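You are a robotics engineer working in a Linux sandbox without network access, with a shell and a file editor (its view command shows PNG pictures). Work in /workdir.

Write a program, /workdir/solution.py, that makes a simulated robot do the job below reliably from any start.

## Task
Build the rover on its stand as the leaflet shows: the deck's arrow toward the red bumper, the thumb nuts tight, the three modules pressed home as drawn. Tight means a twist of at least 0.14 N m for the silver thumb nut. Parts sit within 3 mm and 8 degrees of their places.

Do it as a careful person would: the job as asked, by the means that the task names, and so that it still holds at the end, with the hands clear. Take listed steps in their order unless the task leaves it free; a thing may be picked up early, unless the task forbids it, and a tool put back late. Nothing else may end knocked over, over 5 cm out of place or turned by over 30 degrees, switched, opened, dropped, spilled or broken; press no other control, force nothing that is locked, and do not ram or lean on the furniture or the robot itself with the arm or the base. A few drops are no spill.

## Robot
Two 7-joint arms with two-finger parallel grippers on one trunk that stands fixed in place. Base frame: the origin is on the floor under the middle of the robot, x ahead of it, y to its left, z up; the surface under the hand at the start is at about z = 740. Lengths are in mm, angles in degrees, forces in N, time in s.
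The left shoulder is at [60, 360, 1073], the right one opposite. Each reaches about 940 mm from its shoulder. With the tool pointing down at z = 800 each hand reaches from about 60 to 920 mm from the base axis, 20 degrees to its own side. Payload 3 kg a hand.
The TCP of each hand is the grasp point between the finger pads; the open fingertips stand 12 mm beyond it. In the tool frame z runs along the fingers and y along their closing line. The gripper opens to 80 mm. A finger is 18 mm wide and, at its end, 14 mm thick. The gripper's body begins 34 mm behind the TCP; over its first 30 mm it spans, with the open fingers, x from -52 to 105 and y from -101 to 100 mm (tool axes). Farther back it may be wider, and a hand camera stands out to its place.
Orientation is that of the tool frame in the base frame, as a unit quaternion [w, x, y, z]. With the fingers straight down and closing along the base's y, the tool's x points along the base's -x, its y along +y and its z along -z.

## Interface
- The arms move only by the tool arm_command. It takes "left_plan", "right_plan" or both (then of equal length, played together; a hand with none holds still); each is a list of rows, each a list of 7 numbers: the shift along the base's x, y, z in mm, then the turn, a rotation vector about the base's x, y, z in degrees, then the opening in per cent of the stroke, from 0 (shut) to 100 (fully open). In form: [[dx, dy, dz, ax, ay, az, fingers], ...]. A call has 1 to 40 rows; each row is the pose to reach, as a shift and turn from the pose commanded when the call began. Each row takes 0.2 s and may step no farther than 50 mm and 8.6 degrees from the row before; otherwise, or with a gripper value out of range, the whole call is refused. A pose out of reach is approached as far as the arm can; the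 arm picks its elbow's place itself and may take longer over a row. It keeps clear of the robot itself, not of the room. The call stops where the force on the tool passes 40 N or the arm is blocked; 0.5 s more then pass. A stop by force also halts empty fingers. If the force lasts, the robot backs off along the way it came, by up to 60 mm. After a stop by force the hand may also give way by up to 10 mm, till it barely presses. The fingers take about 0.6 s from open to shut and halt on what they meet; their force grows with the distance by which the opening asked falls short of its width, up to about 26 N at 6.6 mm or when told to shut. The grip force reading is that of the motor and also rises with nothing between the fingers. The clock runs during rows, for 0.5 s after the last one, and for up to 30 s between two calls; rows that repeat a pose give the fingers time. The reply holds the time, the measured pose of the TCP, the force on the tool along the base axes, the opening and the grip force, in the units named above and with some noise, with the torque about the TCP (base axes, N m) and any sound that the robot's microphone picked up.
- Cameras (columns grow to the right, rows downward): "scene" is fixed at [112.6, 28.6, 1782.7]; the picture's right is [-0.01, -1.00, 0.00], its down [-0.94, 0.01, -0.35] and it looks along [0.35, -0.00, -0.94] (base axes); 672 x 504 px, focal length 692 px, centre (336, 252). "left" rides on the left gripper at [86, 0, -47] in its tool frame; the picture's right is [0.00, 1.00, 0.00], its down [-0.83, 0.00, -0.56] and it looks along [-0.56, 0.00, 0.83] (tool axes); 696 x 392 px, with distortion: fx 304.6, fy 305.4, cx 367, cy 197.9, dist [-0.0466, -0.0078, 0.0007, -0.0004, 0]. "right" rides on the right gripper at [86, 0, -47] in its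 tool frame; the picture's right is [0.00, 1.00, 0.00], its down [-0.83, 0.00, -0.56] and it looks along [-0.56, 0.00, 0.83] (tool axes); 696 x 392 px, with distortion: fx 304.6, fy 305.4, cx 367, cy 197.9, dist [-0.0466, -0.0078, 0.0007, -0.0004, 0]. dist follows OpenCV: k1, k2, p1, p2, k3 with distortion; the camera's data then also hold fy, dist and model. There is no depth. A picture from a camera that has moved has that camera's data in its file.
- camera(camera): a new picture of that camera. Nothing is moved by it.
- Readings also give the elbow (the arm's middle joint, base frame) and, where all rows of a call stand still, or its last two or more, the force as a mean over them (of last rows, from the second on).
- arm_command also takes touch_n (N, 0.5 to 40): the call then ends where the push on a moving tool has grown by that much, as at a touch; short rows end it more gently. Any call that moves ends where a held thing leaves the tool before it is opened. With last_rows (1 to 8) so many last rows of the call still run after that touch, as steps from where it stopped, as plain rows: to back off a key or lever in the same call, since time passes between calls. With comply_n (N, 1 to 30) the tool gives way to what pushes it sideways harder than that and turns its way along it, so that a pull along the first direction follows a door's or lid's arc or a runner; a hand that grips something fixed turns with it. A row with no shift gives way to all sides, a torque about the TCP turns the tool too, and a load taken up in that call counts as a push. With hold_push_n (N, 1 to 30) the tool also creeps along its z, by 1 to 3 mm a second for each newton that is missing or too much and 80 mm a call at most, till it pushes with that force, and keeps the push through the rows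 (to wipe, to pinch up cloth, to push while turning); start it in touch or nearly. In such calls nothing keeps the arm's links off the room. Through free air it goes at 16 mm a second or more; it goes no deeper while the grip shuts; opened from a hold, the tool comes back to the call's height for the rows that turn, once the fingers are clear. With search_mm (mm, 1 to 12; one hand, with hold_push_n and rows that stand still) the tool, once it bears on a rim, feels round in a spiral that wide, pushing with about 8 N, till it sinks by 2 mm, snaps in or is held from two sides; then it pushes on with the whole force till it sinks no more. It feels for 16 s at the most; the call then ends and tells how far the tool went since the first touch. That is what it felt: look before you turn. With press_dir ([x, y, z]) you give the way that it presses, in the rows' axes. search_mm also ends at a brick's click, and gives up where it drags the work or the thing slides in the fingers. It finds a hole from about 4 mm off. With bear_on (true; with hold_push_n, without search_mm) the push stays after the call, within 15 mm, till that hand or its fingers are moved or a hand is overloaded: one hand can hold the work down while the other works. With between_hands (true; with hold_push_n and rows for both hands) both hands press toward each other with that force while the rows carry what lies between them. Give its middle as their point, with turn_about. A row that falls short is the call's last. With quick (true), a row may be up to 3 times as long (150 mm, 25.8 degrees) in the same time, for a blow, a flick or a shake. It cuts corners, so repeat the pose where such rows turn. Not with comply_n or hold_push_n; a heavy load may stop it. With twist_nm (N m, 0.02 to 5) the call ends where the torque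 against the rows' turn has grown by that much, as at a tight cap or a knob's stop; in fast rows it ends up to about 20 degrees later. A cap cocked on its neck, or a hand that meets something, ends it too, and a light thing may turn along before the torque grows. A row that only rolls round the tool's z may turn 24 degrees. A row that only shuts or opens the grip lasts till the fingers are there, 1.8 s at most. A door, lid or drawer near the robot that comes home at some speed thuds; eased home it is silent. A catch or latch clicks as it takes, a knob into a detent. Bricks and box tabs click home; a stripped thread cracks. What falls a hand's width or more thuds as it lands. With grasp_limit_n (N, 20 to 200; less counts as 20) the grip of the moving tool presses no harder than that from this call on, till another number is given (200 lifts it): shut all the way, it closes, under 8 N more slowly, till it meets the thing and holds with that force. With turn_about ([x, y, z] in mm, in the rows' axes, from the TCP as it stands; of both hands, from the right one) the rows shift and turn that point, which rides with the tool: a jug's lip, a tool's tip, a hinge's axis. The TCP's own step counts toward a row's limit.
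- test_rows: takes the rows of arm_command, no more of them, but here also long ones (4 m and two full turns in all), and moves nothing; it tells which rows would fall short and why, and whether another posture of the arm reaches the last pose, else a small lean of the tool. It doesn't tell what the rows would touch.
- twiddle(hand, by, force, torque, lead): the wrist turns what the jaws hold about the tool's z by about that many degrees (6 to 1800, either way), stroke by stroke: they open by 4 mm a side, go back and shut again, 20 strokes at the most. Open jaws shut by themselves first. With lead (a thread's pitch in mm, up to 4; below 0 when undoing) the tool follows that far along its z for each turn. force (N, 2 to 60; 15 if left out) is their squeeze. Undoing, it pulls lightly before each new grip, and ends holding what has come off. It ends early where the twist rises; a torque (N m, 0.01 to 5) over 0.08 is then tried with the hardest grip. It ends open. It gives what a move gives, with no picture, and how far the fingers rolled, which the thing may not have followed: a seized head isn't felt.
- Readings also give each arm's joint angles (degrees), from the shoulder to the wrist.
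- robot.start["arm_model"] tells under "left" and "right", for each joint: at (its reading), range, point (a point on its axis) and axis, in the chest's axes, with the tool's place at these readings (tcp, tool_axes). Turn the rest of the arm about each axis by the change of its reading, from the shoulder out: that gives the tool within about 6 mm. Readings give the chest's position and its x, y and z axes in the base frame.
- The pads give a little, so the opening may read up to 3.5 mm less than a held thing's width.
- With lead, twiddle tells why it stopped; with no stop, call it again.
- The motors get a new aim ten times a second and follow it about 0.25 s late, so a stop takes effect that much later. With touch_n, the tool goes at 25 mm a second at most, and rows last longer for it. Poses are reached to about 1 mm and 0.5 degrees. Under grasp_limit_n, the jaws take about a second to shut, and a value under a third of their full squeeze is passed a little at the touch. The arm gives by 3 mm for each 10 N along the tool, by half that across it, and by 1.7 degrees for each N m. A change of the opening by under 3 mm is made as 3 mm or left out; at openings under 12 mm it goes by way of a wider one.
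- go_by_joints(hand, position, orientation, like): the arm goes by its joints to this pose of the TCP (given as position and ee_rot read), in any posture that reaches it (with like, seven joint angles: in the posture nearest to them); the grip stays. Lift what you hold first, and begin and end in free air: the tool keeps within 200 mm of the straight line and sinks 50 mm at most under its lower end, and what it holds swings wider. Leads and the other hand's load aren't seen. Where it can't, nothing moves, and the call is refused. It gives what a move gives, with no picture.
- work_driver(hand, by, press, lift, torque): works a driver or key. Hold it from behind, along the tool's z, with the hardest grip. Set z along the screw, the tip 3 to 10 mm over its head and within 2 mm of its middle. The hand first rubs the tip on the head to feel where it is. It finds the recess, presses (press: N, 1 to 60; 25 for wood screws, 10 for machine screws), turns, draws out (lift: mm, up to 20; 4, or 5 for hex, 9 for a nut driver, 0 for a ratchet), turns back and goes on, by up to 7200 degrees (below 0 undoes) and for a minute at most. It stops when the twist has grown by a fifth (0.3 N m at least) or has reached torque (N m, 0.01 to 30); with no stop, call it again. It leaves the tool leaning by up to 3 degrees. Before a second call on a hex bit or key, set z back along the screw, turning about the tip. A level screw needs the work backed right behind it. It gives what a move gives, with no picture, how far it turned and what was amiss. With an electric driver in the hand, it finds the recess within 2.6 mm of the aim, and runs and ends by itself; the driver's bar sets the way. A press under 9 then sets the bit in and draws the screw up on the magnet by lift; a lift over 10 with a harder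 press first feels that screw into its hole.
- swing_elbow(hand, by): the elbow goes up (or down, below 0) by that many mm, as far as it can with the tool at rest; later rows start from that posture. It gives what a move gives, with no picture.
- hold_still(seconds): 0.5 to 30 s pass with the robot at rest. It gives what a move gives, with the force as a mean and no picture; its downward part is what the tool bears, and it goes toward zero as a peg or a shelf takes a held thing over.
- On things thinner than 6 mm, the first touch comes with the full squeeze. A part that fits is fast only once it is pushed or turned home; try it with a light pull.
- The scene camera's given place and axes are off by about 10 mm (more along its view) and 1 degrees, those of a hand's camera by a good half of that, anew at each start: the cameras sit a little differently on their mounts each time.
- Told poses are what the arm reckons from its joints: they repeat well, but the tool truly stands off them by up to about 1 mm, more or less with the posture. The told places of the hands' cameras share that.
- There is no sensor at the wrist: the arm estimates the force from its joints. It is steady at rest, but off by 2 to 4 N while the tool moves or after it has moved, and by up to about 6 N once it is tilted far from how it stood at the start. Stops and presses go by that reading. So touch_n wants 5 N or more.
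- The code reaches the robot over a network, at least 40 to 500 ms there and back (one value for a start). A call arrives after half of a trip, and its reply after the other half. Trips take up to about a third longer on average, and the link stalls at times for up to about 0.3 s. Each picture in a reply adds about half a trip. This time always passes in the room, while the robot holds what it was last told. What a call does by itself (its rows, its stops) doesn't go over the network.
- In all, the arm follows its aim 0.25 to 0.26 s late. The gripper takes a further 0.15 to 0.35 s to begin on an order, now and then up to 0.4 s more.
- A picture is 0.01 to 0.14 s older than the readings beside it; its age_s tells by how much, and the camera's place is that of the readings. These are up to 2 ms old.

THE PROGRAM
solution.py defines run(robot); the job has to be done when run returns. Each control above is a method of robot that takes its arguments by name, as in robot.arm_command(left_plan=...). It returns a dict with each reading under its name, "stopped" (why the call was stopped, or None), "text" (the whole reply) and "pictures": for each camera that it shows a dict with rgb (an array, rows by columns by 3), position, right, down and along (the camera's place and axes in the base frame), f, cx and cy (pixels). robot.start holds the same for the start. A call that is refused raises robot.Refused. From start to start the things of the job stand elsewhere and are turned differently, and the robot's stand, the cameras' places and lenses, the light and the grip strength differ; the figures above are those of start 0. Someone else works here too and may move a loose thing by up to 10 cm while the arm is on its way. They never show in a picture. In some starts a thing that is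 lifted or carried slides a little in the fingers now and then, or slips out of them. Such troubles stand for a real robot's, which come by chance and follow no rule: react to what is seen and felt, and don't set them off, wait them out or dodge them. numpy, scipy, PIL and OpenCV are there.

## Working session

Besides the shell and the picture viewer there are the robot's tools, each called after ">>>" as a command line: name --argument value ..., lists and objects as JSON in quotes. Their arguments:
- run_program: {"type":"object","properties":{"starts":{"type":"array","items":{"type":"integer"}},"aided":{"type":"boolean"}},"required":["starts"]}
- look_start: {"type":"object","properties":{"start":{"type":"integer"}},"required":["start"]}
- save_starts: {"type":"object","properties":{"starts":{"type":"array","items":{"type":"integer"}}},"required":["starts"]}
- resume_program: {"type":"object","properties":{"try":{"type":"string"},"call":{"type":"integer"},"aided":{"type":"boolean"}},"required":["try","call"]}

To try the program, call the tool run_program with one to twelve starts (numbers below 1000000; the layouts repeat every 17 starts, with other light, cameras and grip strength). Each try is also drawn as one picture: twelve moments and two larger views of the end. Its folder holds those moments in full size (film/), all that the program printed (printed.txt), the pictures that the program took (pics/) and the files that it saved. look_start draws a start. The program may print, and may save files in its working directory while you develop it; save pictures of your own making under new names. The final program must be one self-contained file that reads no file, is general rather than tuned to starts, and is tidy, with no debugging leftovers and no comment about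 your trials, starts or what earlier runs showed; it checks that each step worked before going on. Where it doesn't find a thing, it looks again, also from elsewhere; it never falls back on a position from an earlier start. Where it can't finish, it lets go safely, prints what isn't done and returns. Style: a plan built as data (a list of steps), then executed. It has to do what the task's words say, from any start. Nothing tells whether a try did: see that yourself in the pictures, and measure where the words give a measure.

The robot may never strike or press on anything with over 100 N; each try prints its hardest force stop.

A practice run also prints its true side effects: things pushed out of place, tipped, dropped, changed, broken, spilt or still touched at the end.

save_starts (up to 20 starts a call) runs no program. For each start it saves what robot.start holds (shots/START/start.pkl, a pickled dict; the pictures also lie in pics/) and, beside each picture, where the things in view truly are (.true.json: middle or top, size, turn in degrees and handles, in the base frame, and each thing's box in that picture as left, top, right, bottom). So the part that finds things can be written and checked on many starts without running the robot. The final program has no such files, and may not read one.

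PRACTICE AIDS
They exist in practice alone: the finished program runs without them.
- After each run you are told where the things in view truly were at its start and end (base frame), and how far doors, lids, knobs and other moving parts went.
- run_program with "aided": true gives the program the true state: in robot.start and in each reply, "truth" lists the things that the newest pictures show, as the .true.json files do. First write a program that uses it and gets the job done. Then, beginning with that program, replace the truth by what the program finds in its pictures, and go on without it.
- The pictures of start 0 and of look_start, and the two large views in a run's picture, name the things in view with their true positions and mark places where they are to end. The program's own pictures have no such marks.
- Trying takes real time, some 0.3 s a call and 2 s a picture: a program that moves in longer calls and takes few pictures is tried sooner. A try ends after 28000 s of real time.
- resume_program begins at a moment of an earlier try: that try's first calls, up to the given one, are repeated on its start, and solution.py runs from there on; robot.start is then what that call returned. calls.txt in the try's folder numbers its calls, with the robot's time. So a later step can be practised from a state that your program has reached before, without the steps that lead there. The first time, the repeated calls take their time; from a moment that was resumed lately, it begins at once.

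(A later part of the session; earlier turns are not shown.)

>>> run_program --starts '[861,866,681,860,851,855,859,863,865,682,686,687]'

```text
start 861: the program ran to its end; ended at 1510 s after 1082 calls; force stops 0; side effects: none; picture: runs/043_start861/film.png
truly, at the start (base frame, mm): wheel drive middle [358.0, 218.0, 768.0], turned -163.0 degrees; wheel drive middle [589.0, 241.0, 765.0], turned 111.0 degrees; wheel drive middle [492.0, 279.0, 768.0], turned 32.0 degrees; wheel drive middle [546.0, 374.0, 768.0], turned -134.0 degrees; rover battery middle [400.0, 139.0, 757.0], turned 125.0 degrees; deck spacer middle [305.0, -50.0, 752.0], turned -60.0 degrees; deck spacer middle [592.0, -28.0, 760.0], turned -99.0 degrees; deck spacer middle [480.0, -368.0, 752.0], turned 103.0 degrees; deck spacer middle [385.0, -304.0, 760.0], turned -165.0 degrees; rover deck middle [528.0, -223.0, 781.0], turned -90.0 degrees; silver thumb nut middle [348.0, -201.0, 754.0], turned 148.0 degrees; silver thumb nut middle [317.0, 8.0, 754.0], turned 30.0 degrees; silver thumb nut middle [316.0, 85.0, 754.0], turned 29.0 degrees; silver thumb nut middle [349.0, -277.0, 754.0], turned 130.0 degrees; motor driver middle [617.0, -223.0, 750.0], turned -65.0 degrees; rover controller middle [395.0, -394.0, 746.0], turned 36.0 degrees
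truly, at the end (base frame, mm): wheel drive middle [541.0, -52.0, 793.0], turned 90.0 degrees; wheel drive middle [542.0, 116.0, 793.0], turned 90.0 degrees; wheel drive middle [474.0, 116.0, 793.0], turned -90.0 degrees; wheel drive middle [473.0, -52.0, 793.0], turned -90.0 degrees; deck spacer middle [472.0, -7.0, 794.0], turned -118.0 degrees; deck spacer middle [472.0, 73.0, 794.0], turned 107.0 degrees; rover deck middle [507.0, 32.0, 827.0], turned -90.0 degrees; silver thumb nut middle [471.0, 73.0, 815.0], turned 73.0 degrees; silver thumb nut middle [543.0, 73.0, 815.0], turned 129.0 degrees; silver thumb nut middle [543.0, -7.0, 815.0], turned -5.0 degrees; silver thumb nut middle [471.0, -7.0, 815.0], turned 95.0 degrees; motor driver middle [508.0, 110.0, 821.0], turned -90.0 degrees; rover controller middle [507.0, -48.0, 817.0], turned -91.0 degrees; range sensor middle [507.0, 30.0, 857.0], turned -90.0 degrees
place the front left thumb nut: the right hand didn't get all the way (stopped (right hand): the held thing left the tool; the commanded pose is now the measured one)
The rover is built.

start 866: the program ran to its end; ended at 2698 s after 1498 calls; force stops 0; side effects: none; picture: runs/043_start866/film.png
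truly, at the start (base frame, mm): wheel drive middle [538.0, 196.0, 773.0], turned -24.0 degrees; wheel drive middle [421.0, 325.0, 768.0], turned -116.0 degrees; wheel drive middle [571.0, 351.0, 768.0], turned 61.0 degrees; wheel drive middle [650.0, 195.0, 765.0], turned 139.0 degrees; rover battery middle [452.0, 84.0, 757.0], turned -178.0 degrees; deck spacer middle [376.0, 210.0, 760.0], turned 8.0 degrees; deck spacer middle [472.0, -202.0, 760.0], turned -179.0 degrees; deck spacer middle [636.0, -71.0, 760.0], turned -62.0 degrees; deck spacer middle [452.0, -398.0, 760.0], turned 89.0 degrees; rover deck middle [578.0, -273.0, 781.0], turned -90.0 degrees; silver thumb nut middle [495.0, -33.0, 754.0], turned 146.0 degrees; silver thumb nut middle [372.0, 34.0, 754.0], turned 69.0 degrees; silver thumb nut middle [377.0, -151.0, 754.0], turned 57.0 degrees; silver thumb nut middle [357.0, -369.0, 750.0], turned 154.0 degrees; motor driver middle [537.0, -430.0, 750.0], turned 114.0 degrees; rover controller middle [649.0, -234.0, 746.0], turned 0.0 degrees
truly, at the end (base frame, mm): wheel drive middle [524.0, -102.0, 793.0], turned -90.0 degrees; wheel drive middle [524.0, 66.0, 793.0], turned -90.0 degrees; wheel drive middle [591.0, -102.0, 793.0], turned 90.0 degrees; wheel drive middle [592.0, 66.0, 793.0], turned 90.0 degrees; rover battery middle [558.0, -18.0, 793.0], turned -90.0 degrees; deck spacer middle [522.0, 22.0, 794.0], turned 2.0 degrees; deck spacer middle [593.0, -58.0, 794.0], turned -126.0 degrees; deck spacer middle [594.0, 22.0, 794.0], turned 173.0 degrees; deck spacer middle [522.0, -58.0, 794.0], turned 70.0 degrees; rover deck middle [558.0, -18.0, 827.0], turned -90.0 degrees; silver thumb nut middle [522.0, -58.0, 815.0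], turned -138.0 degrees; silver thumb nut middle [594.0, 22.0, 815.0], turned -75.0 degrees; silver thumb nut middle [594.0, -58.0, 815.0], turned 78.0 degrees; silver thumb nut middle [522.0, 22.0, 815.0], turned -78.0 degrees; motor driver middle [558.0, 60.0, 820.0], turned -90.0 degrees; rover controller middle [559.0, -98.0, 817.0], turned -90.0 degrees
make room round the chassis: the left hand didn't get all the way (stopped (left hand): the held thing left the tool; the commanded pose is now the measured one)
place the front right thumb nut: the right hand didn't get all the way (stopped in row 4 (right hand): the held thing left the tool; the commanded pose is now the measured one)
place the controller: the right hand didn't get all the way (stopped (right hand): the held thing left the tool; the commanded pose is now the measured one)
The rover is built.

start 681: the program ran to its end; ended at 1714 s after 1110 calls; force stops 0; side effects: none; picture: runs/043_start681/film.png
truly, at the start (base frame, mm): wheel drive middle [355.0, 272.0, 781.0], turned -90.0 degrees; wheel drive middle [301.0, 444.0, 768.0], turned 50.0 degrees; wheel drive middle [402.0, 384.0, 768.0], turned 32.0 degrees; wheel drive middle [538.0, 383.0, 768.0], turned 176.0 degrees; rover battery middle [369.0, 139.0, 757.0], turned -163.0 degrees; deck spacer middle [273.0, -15.0, 760.0], turned 30.0 degrees; deck spacer middle [404.0, -242.0, 760.0], turned -59.0 degrees; deck spacer middle [400.0, -100.0, 760.0], turned -116.0 degrees; deck spacer middle [393.0, -296.0, 760.0], turned 68.0 degrees; rover deck middle [478.0, -173.0, 781.0], turned -90.0 degrees; silver thumb nut middle [291.0, -69.0, 754.0], turned 15.0 degrees; silver thumb nut middle [257.0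, 83.0, 750.0], turned 58.0 degrees; silver thumb nut middle [255.0, 201.0, 748.0], turned 147.0 degrees; silver thumb nut middle [255.0, -233.0, 748.0], turned -149.0 degrees; motor driver middle [334.0, -143.0, 758.0], turned -79.0 degrees; rover controller middle [331.0, -7.0, 754.0], turned -24.0 degrees
truly, at the end (base frame, mm): wheel drive middle [492.0, 166.0, 793.0], turned 90.0 degrees; wheel drive middle [424.0, -2.0, 793.0], turned -90.0 degrees; wheel drive middle [423.0, 166.0, 793.0], turned -90.0 degrees; wheel drive middle [492.0, -2.0, 793.0], turned 90.0 degrees; rover deck middle [457.0, 82.0, 827.0], turned -90.0 degrees; silver thumb nut middle [494.0, 122.0, 815.0], turned -91.0 degrees; silver thumb nut middle [494.0, 42.0, 815.0], turned -17.0 degrees; silver thumb nut middle [422.0, 122.0, 815.0], turned 68.0 degrees; silver thumb nut middle [422.0, 42.0, 815.0], turned 55.0 degrees; motor driver middle [457.0, 160.0, 821.0], turned -89.0 degrees; rover controller middle [458.0, 2.0, 818.0], turned -90.0 degrees; range sensor middle [457.0, 80.0, 856.0], turned -90.0 degrees
The rover is built.

start 860: the program ran to its end; ended at 2071 s after 1335 calls; force stops 0; side effects: none; picture: runs/043_start860/film.png
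truly, at the start (base frame, mm): wheel drive middle [379.0, 148.0, 768.0], turned 77.0 degrees; wheel drive middle [687.0, 156.0, 765.0], turned -62.0 degrees; wheel drive middle [558.0, 133.0, 768.0], turned -110.0 degrees; wheel drive middle [646.0, 323.0, 763.0], turned -74.0 degrees; rover battery middle [446.0, 12.0, 757.0], turned -78.0 degrees; deck spacer middle [373.0, 42.0, 760.0], turned -154.0 degrees; deck spacer middle [634.0, -114.0, 760.0], turned 69.0 degrees; deck spacer middle [501.0, -202.0, 760.0], turned -169.0 degrees; deck spacer middle [736.0, -297.0, 752.0], turned 60.0 degrees; rover deck middle [578.0, -273.0, 781.0], turned -90.0 degrees; silver thumb nut middle [351.0, -21.0, 750.0], turned 69.0 degrees; silver thumb nut middle [405.0, -301.0, 754.0], turned 150.0 degrees; silver thumb nut middle [355.0, -143.0, 748.0], turned -67.0 degrees; silver thumb nut middle [418.0, -86.0, 754.0], turned 146.0 degrees; motor driver middle [495.0, -452.0, 750.0], turned -18.0 degrees; rover controller middle [507.0, -270.0, 754.0], turned 168.0 degrees
truly, at the end (base frame, mm): wheel drive middle [524.0, -102.0, 793.0], turned -90.0 degrees; wheel drive middle [523.0, 66.0, 793.0], turned -90.0 degrees; wheel drive middle [591.0, 66.0, 793.0], turned 90.0 degrees; wheel drive middle [592.0, -102.0, 793.0], turned 90.0 degrees; deck spacer middle [521.0, 22.0, 794.0], turned -89.0 degrees; deck spacer middle [521.0, -58.0, 794.0], turned 13.0 degrees; rover deck middle [558.0, -18.0, 827.0], turned -90.0 degrees; silver thumb nut middle [522.0, -58.0, 815.0], turned 66.0 degrees; silver thumb nut middle [522.0, 22.0, 815.0], turned 32.0 degrees; silver thumb nut middle [594.0, -58.0, 815.0], turned -21.0 degrees; silver thumb nut middle [594.0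, 22.0, 815.0], turned 107.0 degrees; motor driver middle [557.0, 60.0, 821.0], turned -90.0 degrees; rover controller middle [558.0, -98.0, 817.0], turned -90.0 degrees; range sensor middle [557.0, -20.0, 856.0], turned -90.0 degrees
place the front left wheel drive: the right hand didn't get all the way (stopped in row 5 (right hand): the held thing left the tool; the commanded pose is now the measured one)
place the rear right wheel drive: the left hand didn't get all the way (stopped in row 3 (left hand): the held thing left the tool; the commanded pose is now the measured one)
place the rear right wheel drive: the left hand didn't get all the way (stopped in row 5 (left hand): the held thing left the tool; the commanded pose is now the measured one)
place the front right wheel drive: the left hand didn't get all the way (stopped in row 5 (left hand): the held thing left the tool; the commanded pose is now the measured one)
The rover is built.

start 851: the program ran to its end; ended at 1800 s after 1110 calls; force stops 0; side effects: none; picture: runs/043_start851/film.png
truly, at the start (base frame, mm): wheel drive middle [355.0, 272.0, 781.0], turned -90.0 degrees; wheel drive middle [301.0, 444.0, 768.0], turned 50.0 degrees; wheel drive middle [402.0, 384.0, 768.0], turned 32.0 degrees; wheel drive middle [538.0, 383.0, 768.0], turned 176.0 degrees; rover battery middle [369.0, 139.0, 757.0], turned -163.0 degrees; deck spacer middle [273.0, -15.0, 760.0], turned 30.0 degrees; deck spacer middle [404.0, -242.0, 760.0], turned -59.0 degrees; deck spacer middle [400.0, -100.0, 760.0], turned -116.0 degrees; deck spacer middle [393.0, -296.0, 760.0], turned 68.0 degrees; rover deck middle [478.0, -173.0, 781.0], turned -90.0 degrees; silver thumb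 nut middle [291.0, -69.0, 754.0], turned 15.0 degrees; silver thumb nut middle [257.0, 83.0, 750.0], turned 58.0 degrees; silver thumb nut middle [255.0, 201.0, 748.0], turned 147.0 degrees; silver thumb nut middle [255.0, -233.0, 748.0], turned -149.0 degrees; motor driver middle [334.0, -143.0, 758.0], turned -79.0 degrees; rover controller middle [331.0, -7.0, 754.0], turned -24.0 degrees
truly, at the end (base frame, mm): wheel drive middle [492.0, 166.0, 793.0], turned 90.0 degrees; wheel drive middle [424.0, -1.0, 793.0], turned -90.0 degrees; wheel drive middle [424.0, 166.0, 793.0], turned -90.0 degrees; wheel drive middle [491.0, -1.0, 793.0], turned 90.0 degrees; rover deck middle [457.0, 82.0, 827.0], turned -90.0 degrees; silver thumb nut middle [494.0, 122.0, 815.0], turned -53.0 degrees; silver thumb nut middle [494.0, 42.0, 815.0], turned 18.0 degrees; silver thumb nut middle [422.0, 122.0, 815.0], turned 175.0 degrees; silver thumb nut middle [422.0, 42.0, 815.0], turned -26.0 degrees; motor driver middle [457.0, 160.0, 820.0], turned -89.0 degrees; rover controller middle [458.0, 2.0, 818.0], turned -90.0 degrees; range sensor middle [457.0, 81.0, 856.0], turned -89.0 degrees
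The rover is built.

start 855: the program ran to its end; ended at 1601 s after 1100 calls; force stops 0; side effects: none; picture: runs/043_start855/film.png
truly, at the start (base frame, mm): wheel drive middle [573.0, 289.0, 768.0], turned 59.0 degrees; wheel drive middle [469.0, 164.0, 768.0], turned 134.0 degrees; wheel drive middle [510.0, 34.0, 768.0], turned -141.0 degrees; wheel drive middle [721.0, 130.0, 763.0], turned -77.0 degrees; rover battery middle [430.0, -58.0, 757.0], turned -73.0 degrees; deck spacer middle [420.0, -177.0, 760.0], turned 1.0 degrees; deck spacer middle [504.0, -330.0, 760.0], turned -33.0 degrees; deck spacer middle [527.0, -247.0, 760.0], turned 69.0 degrees; deck spacer middle [626.0, -447.0, 760.0], turned -179.0 degrees; rover deck middle [628.0, -323.0, 781.0], turned -90.0 degrees; silver thumb nut middle [401.0, 151.0, 750.0], turned -86.0 degrees; silver thumb nut middle [417.0, -125.0, 754.0], turned -113.0 degrees; silver thumb nut middle [466.0, -279.0, 754.0], turned -13.0 degrees; silver thumb nut middle [414.0, 106.0, 754.0], turned -169.0 degrees; motor driver middle [555.0, -298.0, 757.0], turned 19.0 degrees; rover controller middle [730.0, -189.0, 746.0], turned -129.0 degrees
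truly, at the end (base frame, mm): wheel drive middle [574.0, 17.0, 793.0], turned -90.0 degrees; wheel drive middle [642.0, 17.0, 793.0], turned 90.0 degrees; wheel drive middle [642.0, -151.0, 793.0], turned 90.0 degrees; wheel drive middle [574.0, -151.0, 793.0], turned -90.0 degrees; rover battery middle [608.0, -67.0, 793.0], turned -90.0 degrees; deck spacer middle [572.0, -27.0, 794.0], turned -45.0 degrees; deck spacer middle [643.0, -27.0, 794.0], turned -52.0 degrees; rover deck middle [608.0, -68.0, 827.0], turned -90.0 degrees; silver thumb nut middle [572.0, -107.0, 815.0], turned 145.0 degrees; silver thumb nut middle [644.0, -27.0, 815.0], turned 180.0 degrees; silver thumb nut middle [644.0, -107.0, 815.0], turned -53.0 degrees; silver thumb nut middle [572.0, -27.0, 815.0], turned -2.0 degrees; motor driver middle [608.0, 10.0, 821.0], turned -90.0 degrees; rover controller middle [609.0, -148.0, 817.0], turned -90.0 degrees; range sensor middle [608.0, -69.0, 856.0], turned -90.0 degrees
make room round the chassis: the controller isn't where it was
The rover is built.

start 859: the program ran to its end; ended at 1671 s after 1093 calls; force stops 0; side effects: none; picture: runs/043_start859/film.png
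truly, at the start (base frame, mm): wheel drive middle [403.0, 203.0, 768.0], turned -93.0 degrees; wheel drive middle [658.0, 217.0, 763.0], turned -42.0 degrees; wheel drive middle [574.0, 183.0, 773.0], turned -99.0 degrees; wheel drive middle [521.0, 407.0, 768.0], turned 9.0 degrees; rover battery middle [398.0, 104.0, 757.0], turned -26.0 degrees; deck spacer middle [364.0, -170.0, 760.0], turned -138.0 degrees; deck spacer middle [489.0, -46.0, 760.0], turned 30.0 degrees; deck spacer middle [437.0, -210.0, 760.0], turned 59.0 degrees; deck spacer middle [433.0, -145.0, 760.0], turned -158.0 degrees; rover deck middle [578.0, -223.0, 781.0], turned -90.0 degrees; silver thumb nut middle [620.0, 16.0, 754.0], turned -76.0 degrees; silver thumb nut middle [355.0, -271.0, 748.0], turned -90.0 degrees; silver thumb nut middle [357.0, -40.0, 750.0], turned 153.0 degrees; silver thumb nut middle [357.0, -312.0, 750.0], turned 93.0 degrees; motor driver middle [498.0, -177.0, 758.0], turned 30.0 degrees; rover controller middle [464.0, -253.0, 758.0], turned -90.0 degrees
truly, at the end (base frame, mm): wheel drive middle [592.0, 115.0, 793.0], turned 90.0 degrees; wheel drive middle [524.0, 115.0, 793.0], turned -90.0 degrees; wheel drive middle [525.0, -53.0, 793.0], turned -90.0 degrees; wheel drive middle [592.0, -53.0, 793.0], turned 90.0 degrees; deck spacer middle [522.0, -8.0, 794.0], turned 58.0 degrees; deck spacer middle [522.0, 72.0, 794.0], turned -54.0 degrees; rover deck middle [559.0, 31.0, 827.0], turned -90.0 degrees; silver thumb nut middle [594.0, 71.0, 815.0], turned 5.0 degrees; silver thumb nut middle [522.0, 71.0, 815.0], turned -82.0 degrees; silver thumb nut middle [594.0, -9.0, 815.0], turned -140.0 degrees; silver thumb nut middle [522.0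, -9.0, 815.0], turned 76.0 degrees; motor driver middle [559.0, 109.0, 820.0], turned -90.0 degrees; rover controller middle [559.0, -49.0, 817.0], turned -89.0 degrees; range sensor middle [559.0, 29.0, 856.0], turned -90.0 degrees
The rover is built.

start 863: the program ran to its end; ended at 1903 s after 1237 calls; force stops 1, the hardest at 50 N; side effects: none; picture: runs/043_start863/film.png
truly, at the start (base frame, mm): wheel drive middle [586.0, 91.0, 765.0], turned 79.0 degrees; wheel drive middle [376.0, 195.0, 768.0], turned -119.0 degrees; wheel drive middle [383.0, 86.0, 779.0], turned -132.0 degrees; wheel drive middle [607.0, 197.0, 763.0], turned -84.0 degrees; rover battery middle [333.0, -66.0, 757.0], turned -1.0 degrees; deck spacer middle [318.0, -231.0, 760.0], turned -110.0 degrees; deck spacer middle [625.0, -184.0, 752.0], turned 121.0 degrees; deck spacer middle [435.0, -486.0, 760.0], turned 32.0 degrees; deck spacer middle [385.0, -231.0, 760.0], turned -58.0 degrees; rover deck middle [528.0, -373.0, 781.0], turned -90.0 degrees; silver thumb nut middle [325.0, -143.0, 754.0], turned -155.0 degrees; silver thumb nut middle [351.0, -347.0, 754.0], turned 68.0 degrees; silver thumb nut middle [444.0, -111.0, 754.0], turned -114.0 degrees; silver thumb nut middle [338.0, -471.0, 754.0], turned 86.0 degrees; motor driver middle [627.0, -389.0, 750.0], turned 33.0 degrees; rover controller middle [481.0, -573.0, 746.0], turned -58.0 degrees
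truly, at the end (base frame, mm): wheel drive middle [542.0, -33.0, 793.0], turned 90.0 degrees; wheel drive middle [474.0, -33.0, 793.0], turned -90.0 degrees; wheel drive middle [474.0, -201.0, 793.0], turned -90.0 degrees; wheel drive middle [542.0, -201.0, 793.0], turned 90.0 degrees; rover battery middle [508.0, -118.0, 792.0], turned -90.0 degrees; deck spacer middle [472.0, -157.0, 794.0], turned 131.0 degrees; rover deck middle [508.0, -118.0, 827.0], turned -90.0 degrees; silver thumb nut middle [544.0, -78.0, 815.0], turned -173.0 degrees; silver thumb nut middle [472.0, -78.0, 815.0], turned 167.0 degrees; silver thumb nut middle [544.0, -158.0, 815.0], turned -105.0 degrees; silver thumb nut middle [472.0, -158.0, 815.0], turned -8.0 degrees; motor driver middle [508.0, -40.0, 821.0], turned -90.0 degrees; rover controller middle [508.0, -198.0, 817.0], turned -90.0 degrees; range sensor middle [508.0, -119.0, 856.0], turned -90.0 degrees
make room round the chassis: the left hand didn't get all the way (stopped in row 6 (left hand): the force on the tool passed its limit at 50 N (the readings are from after the stop); the commanded pose is now the measured one)
place the front left wheel drive: the wheel drive lies otherwise than it seemed
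place the controller: the controller isn't where it was
place the controller: the controller lies otherwise than it seemed
place the controller: the controller lies otherwise than it seemed
The rover is built.

start 865: the program ran to its end; ended at 1539 s after 1104 calls; force stops 0; side effects: none; picture: runs/043_start865/film.png
truly, at the start (base frame, mm): wheel drive middle [331.0, 145.0, 768.0], turned 131.0 degrees; wheel drive middle [483.0, 296.0, 768.0], turned 20.0 degrees; wheel drive middle [608.0, 299.0, 763.0], turned -85.0 degrees; wheel drive middle [523.0, 395.0, 768.0], turned -15.0 degrees; rover battery middle [330.0, 302.0, 757.0], turned 150.0 degrees; deck spacer middle [319.0, 87.0, 760.0], turned 3.0 degrees; deck spacer middle [447.0, -130.0, 760.0], turned 144.0 degrees; deck spacer middle [381.0, -113.0, 760.0], turned 163.0 degrees; deck spacer middle [624.0, -128.0, 752.0], turned 71.0 degrees; rover deck middle [528.0, -223.0, 781.0], turned -90.0 degrees; silver thumb nut middle [378.0, 7.0, 754.0], turned -128.0 degrees; silver thumb nut middle [599.0, 28.0, 750.0], turned -94.0 degrees; silver thumb nut middle [325.0, -234.0, 754.0], turned -44.0 degrees; silver thumb nut middle [317.0, 12.0, 754.0], turned -16.0 degrees; motor driver middle [416.0, -43.0, 758.0], turned 81.0 degrees; rover controller middle [410.0, -228.0, 755.0], turned -140.0 degrees
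truly, at the end (base frame, mm): wheel drive middle [541.0, 116.0, 793.0], turned 90.0 degrees; wheel drive middle [473.0, 116.0, 793.0], turned -90.0 degrees; wheel drive middle [474.0, -52.0, 793.0], turned -90.0 degrees; wheel drive middle [541.0, -52.0, 793.0], turned 90.0 degrees; deck spacer middle [472.0, 73.0, 794.0], turned 62.0 degrees; deck spacer middle [471.0, -8.0, 794.0], turned 139.0 degrees; rover deck middle [508.0, 32.0, 827.0], turned -90.0 degrees; silver thumb nut middle [543.0, -8.0, 815.0], turned 179.0 degrees; silver thumb nut middle [543.0, 72.0, 815.0], turned -68.0 degrees; silver thumb nut middle [471.0, -8.0, 815.0], turned -132.0 degrees; silver thumb nut middle [471.0, 72.0, 815.0], turned -150.0 degrees; motor driver middle [508.0, 110.0, 821.0], turned -90.0 degrees; rover controller middle [508.0, -48.0, 818.0], turned -91.0 degrees; range sensor middle [508.0, 31.0, 856.0], turned -90.0 degrees
The rover is built.

start 682: the program ran to its end; ended at 1805 s after 1182 calls; force stops 0; side effects: none; picture: runs/043_start682/film.png
truly, at the start (base frame, mm): wheel drive middle [288.0, 222.0, 768.0], turned 58.0 degrees; wheel drive middle [422.0, 310.0, 768.0], turned -11.0 degrees; wheel drive middle [352.0, 413.0, 767.0], turned 21.0 degrees; wheel drive middle [547.0, 230.0, 763.0], turned -90.0 degrees; rover battery middle [294.0, 56.0, 757.0], turned 133.0 degrees; deck spacer middle [271.0, -66.0, 760.0], turned -24.0 degrees; deck spacer middle [377.0, -111.0, 760.0], turned 9.0 degrees; deck spacer middle [581.0, -32.0, 752.0], turned -119.0 degrees; deck spacer middle [384.0, -13.0, 760.0], turned -157.0 degrees; rover deck middle [478.0, -223.0, 781.0], turned -90.0 degrees; silver thumb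 nut middle [535.0, 22.0, 754.0], turned -54.0 degrees; silver thumb nut middle [251.0, 137.0, 750.0], turned 97.0 degrees; silver thumb nut middle [256.0, -140.0, 750.0], turned 95.0 degrees; silver thumb nut middle [300.0, -231.0, 754.0], turned -26.0 degrees; motor driver middle [411.0, -369.0, 750.0], turned 116.0 degrees; rover controller middle [365.0, -218.0, 755.0], turned -144.0 degrees
truly, at the end (base frame, mm): wheel drive middle [423.0, 116.0, 793.0], turned -89.0 degrees; wheel drive middle [491.0, 116.0, 793.0], turned 91.0 degrees; wheel drive middle [424.0, -52.0, 793.0], turned -90.0 degrees; wheel drive middle [492.0, -51.0, 793.0], turned 91.0 degrees; deck spacer middle [494.0, -7.0, 794.0], turned 61.0 degrees; deck spacer middle [494.0, 72.0, 794.0], turned 134.0 degrees; rover deck middle [458.0, 32.0, 827.0], turned -90.0 degrees; silver thumb nut middle [494.0, 73.0, 815.0], turned -85.0 degrees; silver thumb nut middle [422.0, -8.0, 815.0], turned -158.0 degrees; silver thumb nut middle [422.0, 72.0, 815.0], turned -22.0 degrees; silver thumb nut middle [494.0, -7.0, 815.0], turned -161.0 degrees; motor driver middle [458.0, 110.0, 820.0], turned -90.0 degrees; rover controller middle [459.0, -48.0, 818.0], turned -90.0 degrees; range sensor middle [458.0, 30.0, 856.0], turned -90.0 degrees
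place the rear left wheel drive: the left hand didn't get all the way (stopped in row 5 (left hand): the held thing left the tool; the commanded pose is now the measured one)
The rover is built.

start 686: the program ran to its end; ended at 1977 s after 1123 calls; force stops 0; side effects: none; picture: runs/043_start686/film.png
truly, at the start (base frame, mm): wheel drive middle [630.0, 253.0, 768.0], turned -165.0 degrees; wheel drive middle [563.0, 158.0, 781.0], turned -43.0 degrees; wheel drive middle [681.0, 173.0, 760.0], turned -90.0 degrees; wheel drive middle [432.0, 336.0, 768.0], turned 102.0 degrees; rover battery middle [421.0, 64.0, 757.0], turned 137.0 degrees; deck spacer middle [364.0, 285.0, 760.0], turned 81.0 degrees; deck spacer middle [473.0, -150.0, 760.0], turned 11.0 degrees; deck spacer middle [666.0, -142.0, 752.0], turned 21.0 degrees; deck spacer middle [512.0, -249.0, 760.0], turned 163.0 degrees; rover deck middle [578.0, -273.0, 781.0], turned -90.0 degrees; silver thumb nut middle [355.0, 143.0, 749.0], turned 116.0 degrees; silver thumb nut middle [377.0, -399.0, 754.0], turned -107.0 degrees; silver thumb nut middle [651.0, -15.0, 748.0], turned -87.0 degrees; silver thumb nut middle [374.0, -87.0, 754.0], turned 52.0 degrees; motor driver middle [463.0, -240.0, 762.0], turned -90.0 degrees; rover controller middle [653.0, -79.0, 746.0], turned 175.0 degrees
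truly, at the end (base frame, mm): wheel drive middle [524.0, 66.0, 793.0], turned -90.0 degrees; wheel drive middle [592.0, 66.0, 793.0], turned 90.0 degrees; wheel drive middle [592.0, -102.0, 793.0], turned 90.0 degrees; wheel drive middle [524.0, -102.0, 793.0], turned -90.0 degrees; rover battery middle [557.0, -18.0, 793.0], turned -90.0 degrees; deck spacer middle [521.0, -58.0, 794.0], turned 171.0 degrees; deck spacer middle [594.0, 22.0, 794.0], turned -120.0 degrees; deck spacer middle [594.0, -58.0, 794.0], turned 106.0 degrees; deck spacer middle [521.0, 22.0, 794.0], turned 93.0 degrees; rover deck middle [558.0, -18.0, 827.0], turned -90.0 degrees; silver thumb nut middle [522.0, 22.0, 815.0], turned 70.0 degrees; silver thumb nut middle [522.0, -58.0, 815.0], turned -103.0 degrees; silver thumb nut middle [594.0, 22.0, 815.0], turned -108.0 degrees; silver thumb nut middle [594.0, -58.0, 815.0], turned -107.0 degrees; motor driver middle [558.0, 60.0, 820.0], turned -90.0 degrees; rover controller middle [559.0, -98.0, 817.0], turned -90.0 degrees
The rover is built.

start 687: the program ran to its end; ended at 2044 s after 1150 calls; force stops 0; side effects: none; picture: runs/043_start687/film.png
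truly, at the start (base frame, mm): wheel drive middle [555.0, 222.0, 781.0], turned -90.0 degrees; wheel drive middle [679.0, 395.0, 768.0], turned -109.0 degrees; wheel drive middle [756.0, 198.0, 763.0], turned -88.0 degrees; wheel drive middle [484.0, 349.0, 768.0], turned 90.0 degrees; rover battery middle [484.0, 154.0, 757.0], turned 96.0 degrees; deck spacer middle [488.0, -124.0, 760.0], turned 168.0 degrees; deck spacer middle [762.0, -34.0, 752.0], turned 128.0 degrees; deck spacer middle [601.0, -145.0, 760.0], turned -83.0 degrees; deck spacer middle [728.0, -57.0, 760.0], turned 93.0 degrees; rover deck middle [678.0, -223.0, 781.0], turned -90.0 degrees; silver thumb nut middle [476.0, -70.0, 754.0], turned -63.0 degrees; silver thumb nut middle [481.0, 9.0, 754.0], turned -170.0 degrees; silver thumb nut middle [715.0, 7.0, 754.0], turned -66.0 degrees; silver thumb nut middle [473.0, -270.0, 754.0], turned 151.0 degrees; motor driver middle [574.0, -90.0, 758.0], turned -160.0 degrees; rover controller middle [596.0, -250.0, 754.0], turned -179.0 degrees
truly, at the end (base frame, mm): wheel drive middle [693.0, 116.0, 793.0], turned 90.0 degrees; wheel drive middle [691.0, -52.0, 793.0], turned 90.0 degrees; wheel drive middle [623.0, -52.0, 793.0], turned -91.0 degrees; wheel drive middle [625.0, 116.0, 793.0], turned -91.0 degrees; deck spacer middle [623.0, 72.0, 794.0], turned -156.0 degrees; rover deck middle [658.0, 32.0, 827.0], turned -91.0 degrees; silver thumb nut middle [622.0, 72.0, 815.0], turned 128.0 degrees; silver thumb nut middle [694.0, 72.0, 815.0], turned 118.0 degrees; silver thumb nut middle [694.0, -8.0, 815.0], turned -128.0 degrees; silver thumb nut middle [622.0, -8.0, 815.0], turned 83.0 degrees; motor driver middle [659.0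, 110.0, 821.0], turned -90.0 degrees; rover controller middle [658.0, -48.0, 817.0], turned -90.0 degrees; range sensor middle [658.0, 30.0, 856.0], turned -90.0 degrees
place the rear right wheel drive: the left hand didn't get all the way (stopped in row 5 (left hand): the held thing left the tool; the commanded pose is now the measured one)
The rover is built.
```

```bash
cd /workdir/dev; cat L F; grep -n "passed its limit" ../runs/043_start863/log.txt | cut -c1-200; n=$(grep -n "passed its limit" ../runs/043_start863/log.txt | head -1 | cut -d: -f1); sed -n "$((n-75)),$((n+25))p" ../runs/043_start863/log.txt | cut -c1-210
```

```text
#!/usr/bin/env bash
awk -v a=$2 -v b=$3 '{n=substr($1,2)+0} n>=a&&n<=b' /workdir/runs/*${1%/*}_start${1#*/}/log.txt | sed -E 's/ M \[[^]]*\]//; s/, /,/g; s/ [0-9.]+s$//' | cut -c1-150
#!/usr/bin/env bash
grep -v " fit " | sed 's/ M \[.*\] op/ op/; s/ q\[.*//; s/  */ /g' | cut -c1-${1:-100}
99:#95   NOTE ['stopped in row 6 (left hand): the force on the tool passed its limit at 50 N (the readings are from after the stop); the commanded pose is now the measured one']
100:#95 PRINT make room round the chassis: the left hand didn't get all the way (stopped in row 6 (left hand): the force on the tool passed its limit at 50 N (the readings are from after the stop); th
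#32   . go_ r 0 [546.1, -478.4, 903.6] F [2.4, 1.4, 0.4] M [0.01, 0.33, 0.16] op 80.0 0.1 q[-10, 7, -13, 146, -66, -3, -116] 1.4s
#34   look
#35   . go_ r 0 [574.3, -335.5, 910.8] F [1.8, 1.5, -2.7] M [-0.02, 0.0, 0.13] op 80.0 0.1 q[-1, 5, 3, 145, -3, 13, -174] 1.6s
#37   look
#38   . go_ r 0 [551.8, -175.6, 903.5] F [2.1, 0.6, -0.4] M [-0.15, 0.33, 0.19] op 80.0 0.0 q[18, 9, -3, 141, -66, 6, -100] 1.7s
#40   look
#41   . go_ r 0 [399.6, -400.1, 1200.0] F [-1.8, 0.8, -0.3] M [0.08, -0.07, 0.16] op 80.0 0.0 q[-6, -39, 0, 136, 0, 83, -6] 2.0s
#42   . go_ l 0 [438.9, 14.0, 912.4] F [-1.9, 2.1, -0.3] M [-0.33, -0.12, 0.11] op 80.0 0.1 q[42, 7, -1, 135, 8, 34, 105] 2.3s
#44   look
#45   . go_ l 0 [473.2, 257.4, 912.5] F [0.7, -0.3, -1.0] M [0.03, -0.02, -0.04] op 80.0 0.1 q[12, -3, 0, 148, 15, 38, 59] 1.3s
#47   look
#48   . go_ l 0 [413.7, 234.5, 903.8] F [0.4, -0.9, -1.5] M [0.11, 0.17, 0.01] op 80.0 0.0 q[14, 2, 1, 141, 8, 64, 10] 1.3s
#50   look
#51   . go_ l 0 [370.9, 74.6, 912.1] F [-0.6, 1.8, 0.2] M [-0.13, -0.13, 0.08] op 80.0 0.1 q[26, -1, 14, 145, 11, 46, 31] 1.1s
#53   look
#54   . go_ l 0 [414.1, -75.4, 903.8] F [0.3, 0.6, -0.9] M [0.11, -0.04, 0.16] op 80.0 0.1 q[43, 25, 1, 107, 20, 68, 34] 1.2s
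#56   look
#57   . go_ l 0 [493.6, -49.7, 901.8] F [-0.7, -1.0, -1.4] M [0.06, -0.13, 0.02] op 80.0 0.0 q[38, 18, 3, 124, 12, 28, -48] 1.8s
#59   look
#60   . go_ l 0 [373.3, 51.5, 912.4] F [-0.7, -1.0, -1.1] M [0.09, -0.07, -0.05] op 80.0 0.0 q[44, 0, 1, 143, -9, 44, -35] 1.0s
#62   look
#63   . go_ l 0 [522.3, 202.3, 911.9] F [-1.9, -0.1, -0.5] M [0.14, -0.1, -0.08] op 80.0 0.0 q[21, 5, 0, 137, -15, 39, -66] 1.1s
#65   look
#66   . go_ l 0 [543.8, 227.0, 903.4] F [-0.3, 2.5, -0.5] M [-0.24, 0.01, -0.17] op 80.0 0.1 q[18, 5, -6, 144, -66, 15, -84] 1.3s
#68   look
#69   . go_ l 0 [573.4, 84.2, 911.3] F [-1.6, 2.5, -1.6] M [-0.34, -0.17, -0.23] op 80.0 0.0 q[28, 14, 0, 129, -20, 22, -133] 1.4s
#71   look
#72   . go_ l 0 [552.3, -75.1, 903.9] F [-2.9, 1.8, -0.7] M [-0.26, -0.25, -0.06] op 80.0 0.1 q[43, 25, -1, 115, -45, 25, -98] 1.5s
#74   look
#75   . go_ l 0 [345.3, 86.0, 877.6] F [-2.8, 3.3, -1.6] M [-0.29, -0.13, -0.42] op 80.0 0.1 q[54, -1, 0, 158, -92, 42, -32] 4.1s
#77   look
#77   fit find_kit 0.72 -7.8 4.9 0.1 -0.0 -0.0 -0.1
#77   fit find_kit 0.80 -0.0 -0.1 0.4 -0.0 -0.0 -0.0
#77   fit find_kit 0.78 0.1 -0.2 0.0 -0.0 -0.0 -0.1
#77   confirm deck 1.77/0.85 0.0 -0.1 0.2 -0.1 -0.0 0.0
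#77   identify [-314.   78.   30.] wheel drive 1.51/0.86 (-316.0,105.8,17.2 t37)
#77   identify [ -50. -170.   21.] battery 1.23/0.80 (-52.0,-174.8,17.1 t0)
#77   identify [-202.   66.   30.] wheel drive 1.46/0.83 (-210.3,70.7,22.1 t16)
#77   identify [450. -22.  13.] controller 1.04/0.79 (455.2,-28.5,10.0 t3)
#77   identify [234. -58.  21.] range sensor 1.56/0.77 (236.7,-68.4,14.4 t90)
#77   identify [-298. -126.   21.] wheel drive 1.52/0.83 (-309.6,-125.6,24.0 t26)
#77   identify [286. 118.  13.] motor driver 1.96/0.81 (271.2,118.6,10.6 t1)
#77   identify [  26. -186.   13.] thumb nut 0.58/0.87 (24.8,-183.2,13.4 t1)
#77   identify [ -6. -62.  13.] thumb nut 0.68/0.87 (-6.8,-64.0,13.4 t3)
#77   identify [ 114. -190.   30.] spacer 0.62/0.85 (113.2,-190.2,20.2 t1)
#77   identify [ 114. -122.   30.] spacer 0.57/0.89 (113.2,-123.2,19.7 t179)
#77   identify [366. -74.  30.] spacer 0.69/0.74 (368.0,-73.3,20.3 t1)
#77   identify [ 230. -158.   13.] thumb nut 0.74/0.86 (229.0,-157.4,14.4 t2)
#77   identify [ 66. 114.  22.] spacer 0.56/0.84 (66.2,116.4,11.9 t2)
#77   identify [-210. -110.   40.] wheel drive 0.84/0.65 (-199.0,-119.0,39.2 t8)
#77   identify [ 354. -162.   21.] thumb nut 1.01/0.89 (353.0,-170.2,14.4 t1)
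#77 STEP 1 find the parts sim 89 real 190 cpu 23
#77 STEP 2 make room round the chassis sim 89 real 190 cpu 23
#77 TAKE thumb nut (-6.8,-64.0,13.4 t3) left c2.1 w21 op35/35 15/15 -> (-130.0,-145.0,14.0 t0)
#78   . go_ l 0 [450.1, -129.0, 856.9] F [-2.5, 3.0, -0.9] M [-0.23, -0.12, -0.15] op 80.0 0.1 q[50, 29, 1, 110, 0, 39, -23] 15.6s
#79   . arm l 3 [450.3, -128.7, 832.9] F [-1.6, 0.4, 1.0] M [-0.03, -0.2, -0.16] op 80.0 0.0 q[50, 32, 1, 110, -1, 37, -23] 0.8s
#81   look
#82   . arm l 2 [450.3, -128.7, 833.2] F [-1.6, 0.4, 1.1] M [-0.05, -0.19, -0.17] op 34.9 0.1 q[50, 32, 1, 110, 0, 37, -23] 1.0s
#83   . arm l 2 [449.9, -128.7, 862.2] F [0.2, 0.4, -2.4] M [0.03, -0.08, -0.07] op 34.9 0.1 q[49, 29, 1, 110, -1, 40, -23] 0.6s
#84   . go_ l 0 [432.3, -109.0, 862.3] F [-1.3, 0.0, -0.1] M [0.05, -0.24, -0.21] op 34.9 0.0 q[54, 23, -2, 123, -23, 23, 75] 1.8s
#85   . arm l 5 [432.1, -108.7, 814.5] F [-1.4, 1.7, 0.2] M [-0.18, -0.16, -0.08] op 34.9 0.0 q[55, 29, -4, 122, -25, 18, 78] 1.0s
#87   look
#87   confirm thumb nut 0.64/0.91 -0.5 0.1 0.7 -0.2 1.2 -0.4
#87   confirm thumb nut 0.63/0.92 -0.1 0.1 -0.0 -0.0 -0.0 -0.1
#87  refind -0.6 0.1 0.6 0.3 2.6 -0.0
#88   . arm l 6 [439.4, -110.4, 785.5] F [-1.7, 0.7, 0.0] M [-0.12, -0.2, 0.07] op 34.9 0.1 q[56, 34, -5, 118, -26, 19, 79] 1.0s
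#88   settle True 1 -0.2 0.0 -0.5 -0.1 -0.1 -0.2
#89   . arm l 5 [444.3, -110.2, 766.5] F [-2.6, 1.0, -0.3] M [-0.1, -0.32, 0.03] op 34.9 0.0 q[56, 37, -6, 117, -27, 18, 79] 0.9s
#89   settle True 1 -0.2 -0.2 -0.2 -0.1 -0.1 -0.2
#90   . arm l 2 [444.3, -110.2, 766.5] F [-3.0, 0.7, -0.5] M [-0.08, -0.36, 0.05] op 20.5 43.2 q[56, 37, -6, 117, -27, 18, 79] 1.6s
#91   . arm l 4 [444.5, -110.6, 774.9] F [-2.0, 1.5, -3.4] M [-0.13, -0.23, -0.24] op 20.5 42.7 q[56, 36, -6, 117, -26, 19, 78] 1.8s
#92   . arm l 2 [444.9, -110.5, 789.7] F [-0.7, 0.9, -0.7] M [0.0, -0.04, -0.17] op 20.5 43.0 q[56, 34, -5, 118, -26, 20, 78] 0.9s
#93   . arm l 4 [444.7, -110.3, 861.2] F [-2.2, 0.9, -2.0] M [-0.03, -0.11, -0.02] op 20.5 42.6 q[54, 25, -3, 120, -23, 27, 74] 1.6s
#94   . go_ l 0 [393.3, 33.4, 861.7] F [-0.4, -0.6, -0.6] M [0.03, -0.18, -0.05] op 20.2 42.9 q[41, 13, 3, 133, -3, 48, -184] 8.8s
#95   . arm l 6 [400.5, 31.7, 823.4] F [-1.4, -0.7, 1.3] M [0.12, -0.14, -0.13] op 20.2 42.4 q[40, 19, 4, 132, -4, 42, -183] 3.0s
#95   NOTE ['stopped in row 6 (left hand): the force on the tool passed its limit at 50 N (the readings are from after the stop); the commanded pose is now the measured one']
#95 PRINT make room round the chassis: the left hand didn't get all the way (stopped in row 6 (left hand): the force on the tool passed its limit at 50 N (the readings are from after the stop); the commanded po
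#98   look
#98   fit fit_held 0.37 -0.0 -0.2 -0.2 -0.0 -0.0 0.0
#98   fit fit_held 0.15 0.0 -0.0 0.1 -0.0 0.0 0.0
#98   fit fit_held 0.25 0.0 0.1 0.8 0.0 -0.0 -0.0
#98   fit fit_held 0.17 0.0 -0.0 0.1 -0.0 -0.0 0.0
#98   fit fit_held 0.32 0.0 0.0 0.0 0.0 -0.0 -0.0
#98   fit fit_held 0.11 -0.0 0.0 -0.4 -0.0 0.0 0.0
#98   fit fit_held 0.18 -0.0 0.1 -0.1 0.0 0.0 -0.0
#98   fit fit_held 0.80 -1.3 0.2 -0.9 -1.8 -15.2 0.0
#98  held -1.3 -0.1 -1.1 -1.9 -15.2 0.0
#99   . go_ l 0 [524.2, 72.1, 821.3] F [-1.2, 0.4, -0.8] M [0.11, 0.03, -0.01] op 20.2 42.8 q[32, 24, 0, 127, -3, 28, -149] 3.9s
#100   . arm l 2 [524.1, 72.1, 809.1] F [-1.4, 1.3, -0.3] M [0.01, -0.1, -0.14] op 20.2 42.9 q[32, 25, 0, 127, -3, 27, -149] 1.2s
#102   look
#102   fit fit_held 0.92 -0.0 0.1 -0.0 -0.0 0.0 -0.0
#102   fit fit_held 0.86 -0.1 0.1 -2.0 -0.0 0.0 -0.0
#102   fit fit_held 0.84 0.0 0.1 1.8 -0.0 -0.0 -0.0
#102   fit fit_held 0.25 0.0 0.1 0.8 0.0 0.0 -0.0
#102   fit fit_held 0.23 -0.0 -0.0 0.0 -0.0 0.0 -0.0
#102   fit fit_held 0.27 -0.0 -0.0 -0.7 -0.0 0.0 -0.0
#102   fit fit_held 0.33 0.0 0.0 0.6 0.0 0.0 -0.0
#102   fit fit_held 0.96 -1.0 0.1 0.7 -1.4 -0.5 -0.0
#102  held -0.0 0.1 -0.0 -0.0 0.0 -0.0
#103   . arm l 6 [524.4, 71.7, 787.4] F [-0.4, 0.1, 3.7] M [-0.14, -0.17, -0.08] op 20.2 43.3 q[31, 28, 0, 126, -3, 25, -148] 2.6s
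#104   . arm l 2 [523.9, 72.0, 786.1] F [-0.9, 1.0, 1.7] M [-0.09, -0.13, -0.03] op 34.2 0.1 q[31, 29, 0, 126, -4, 25, -148] 1.6s
```

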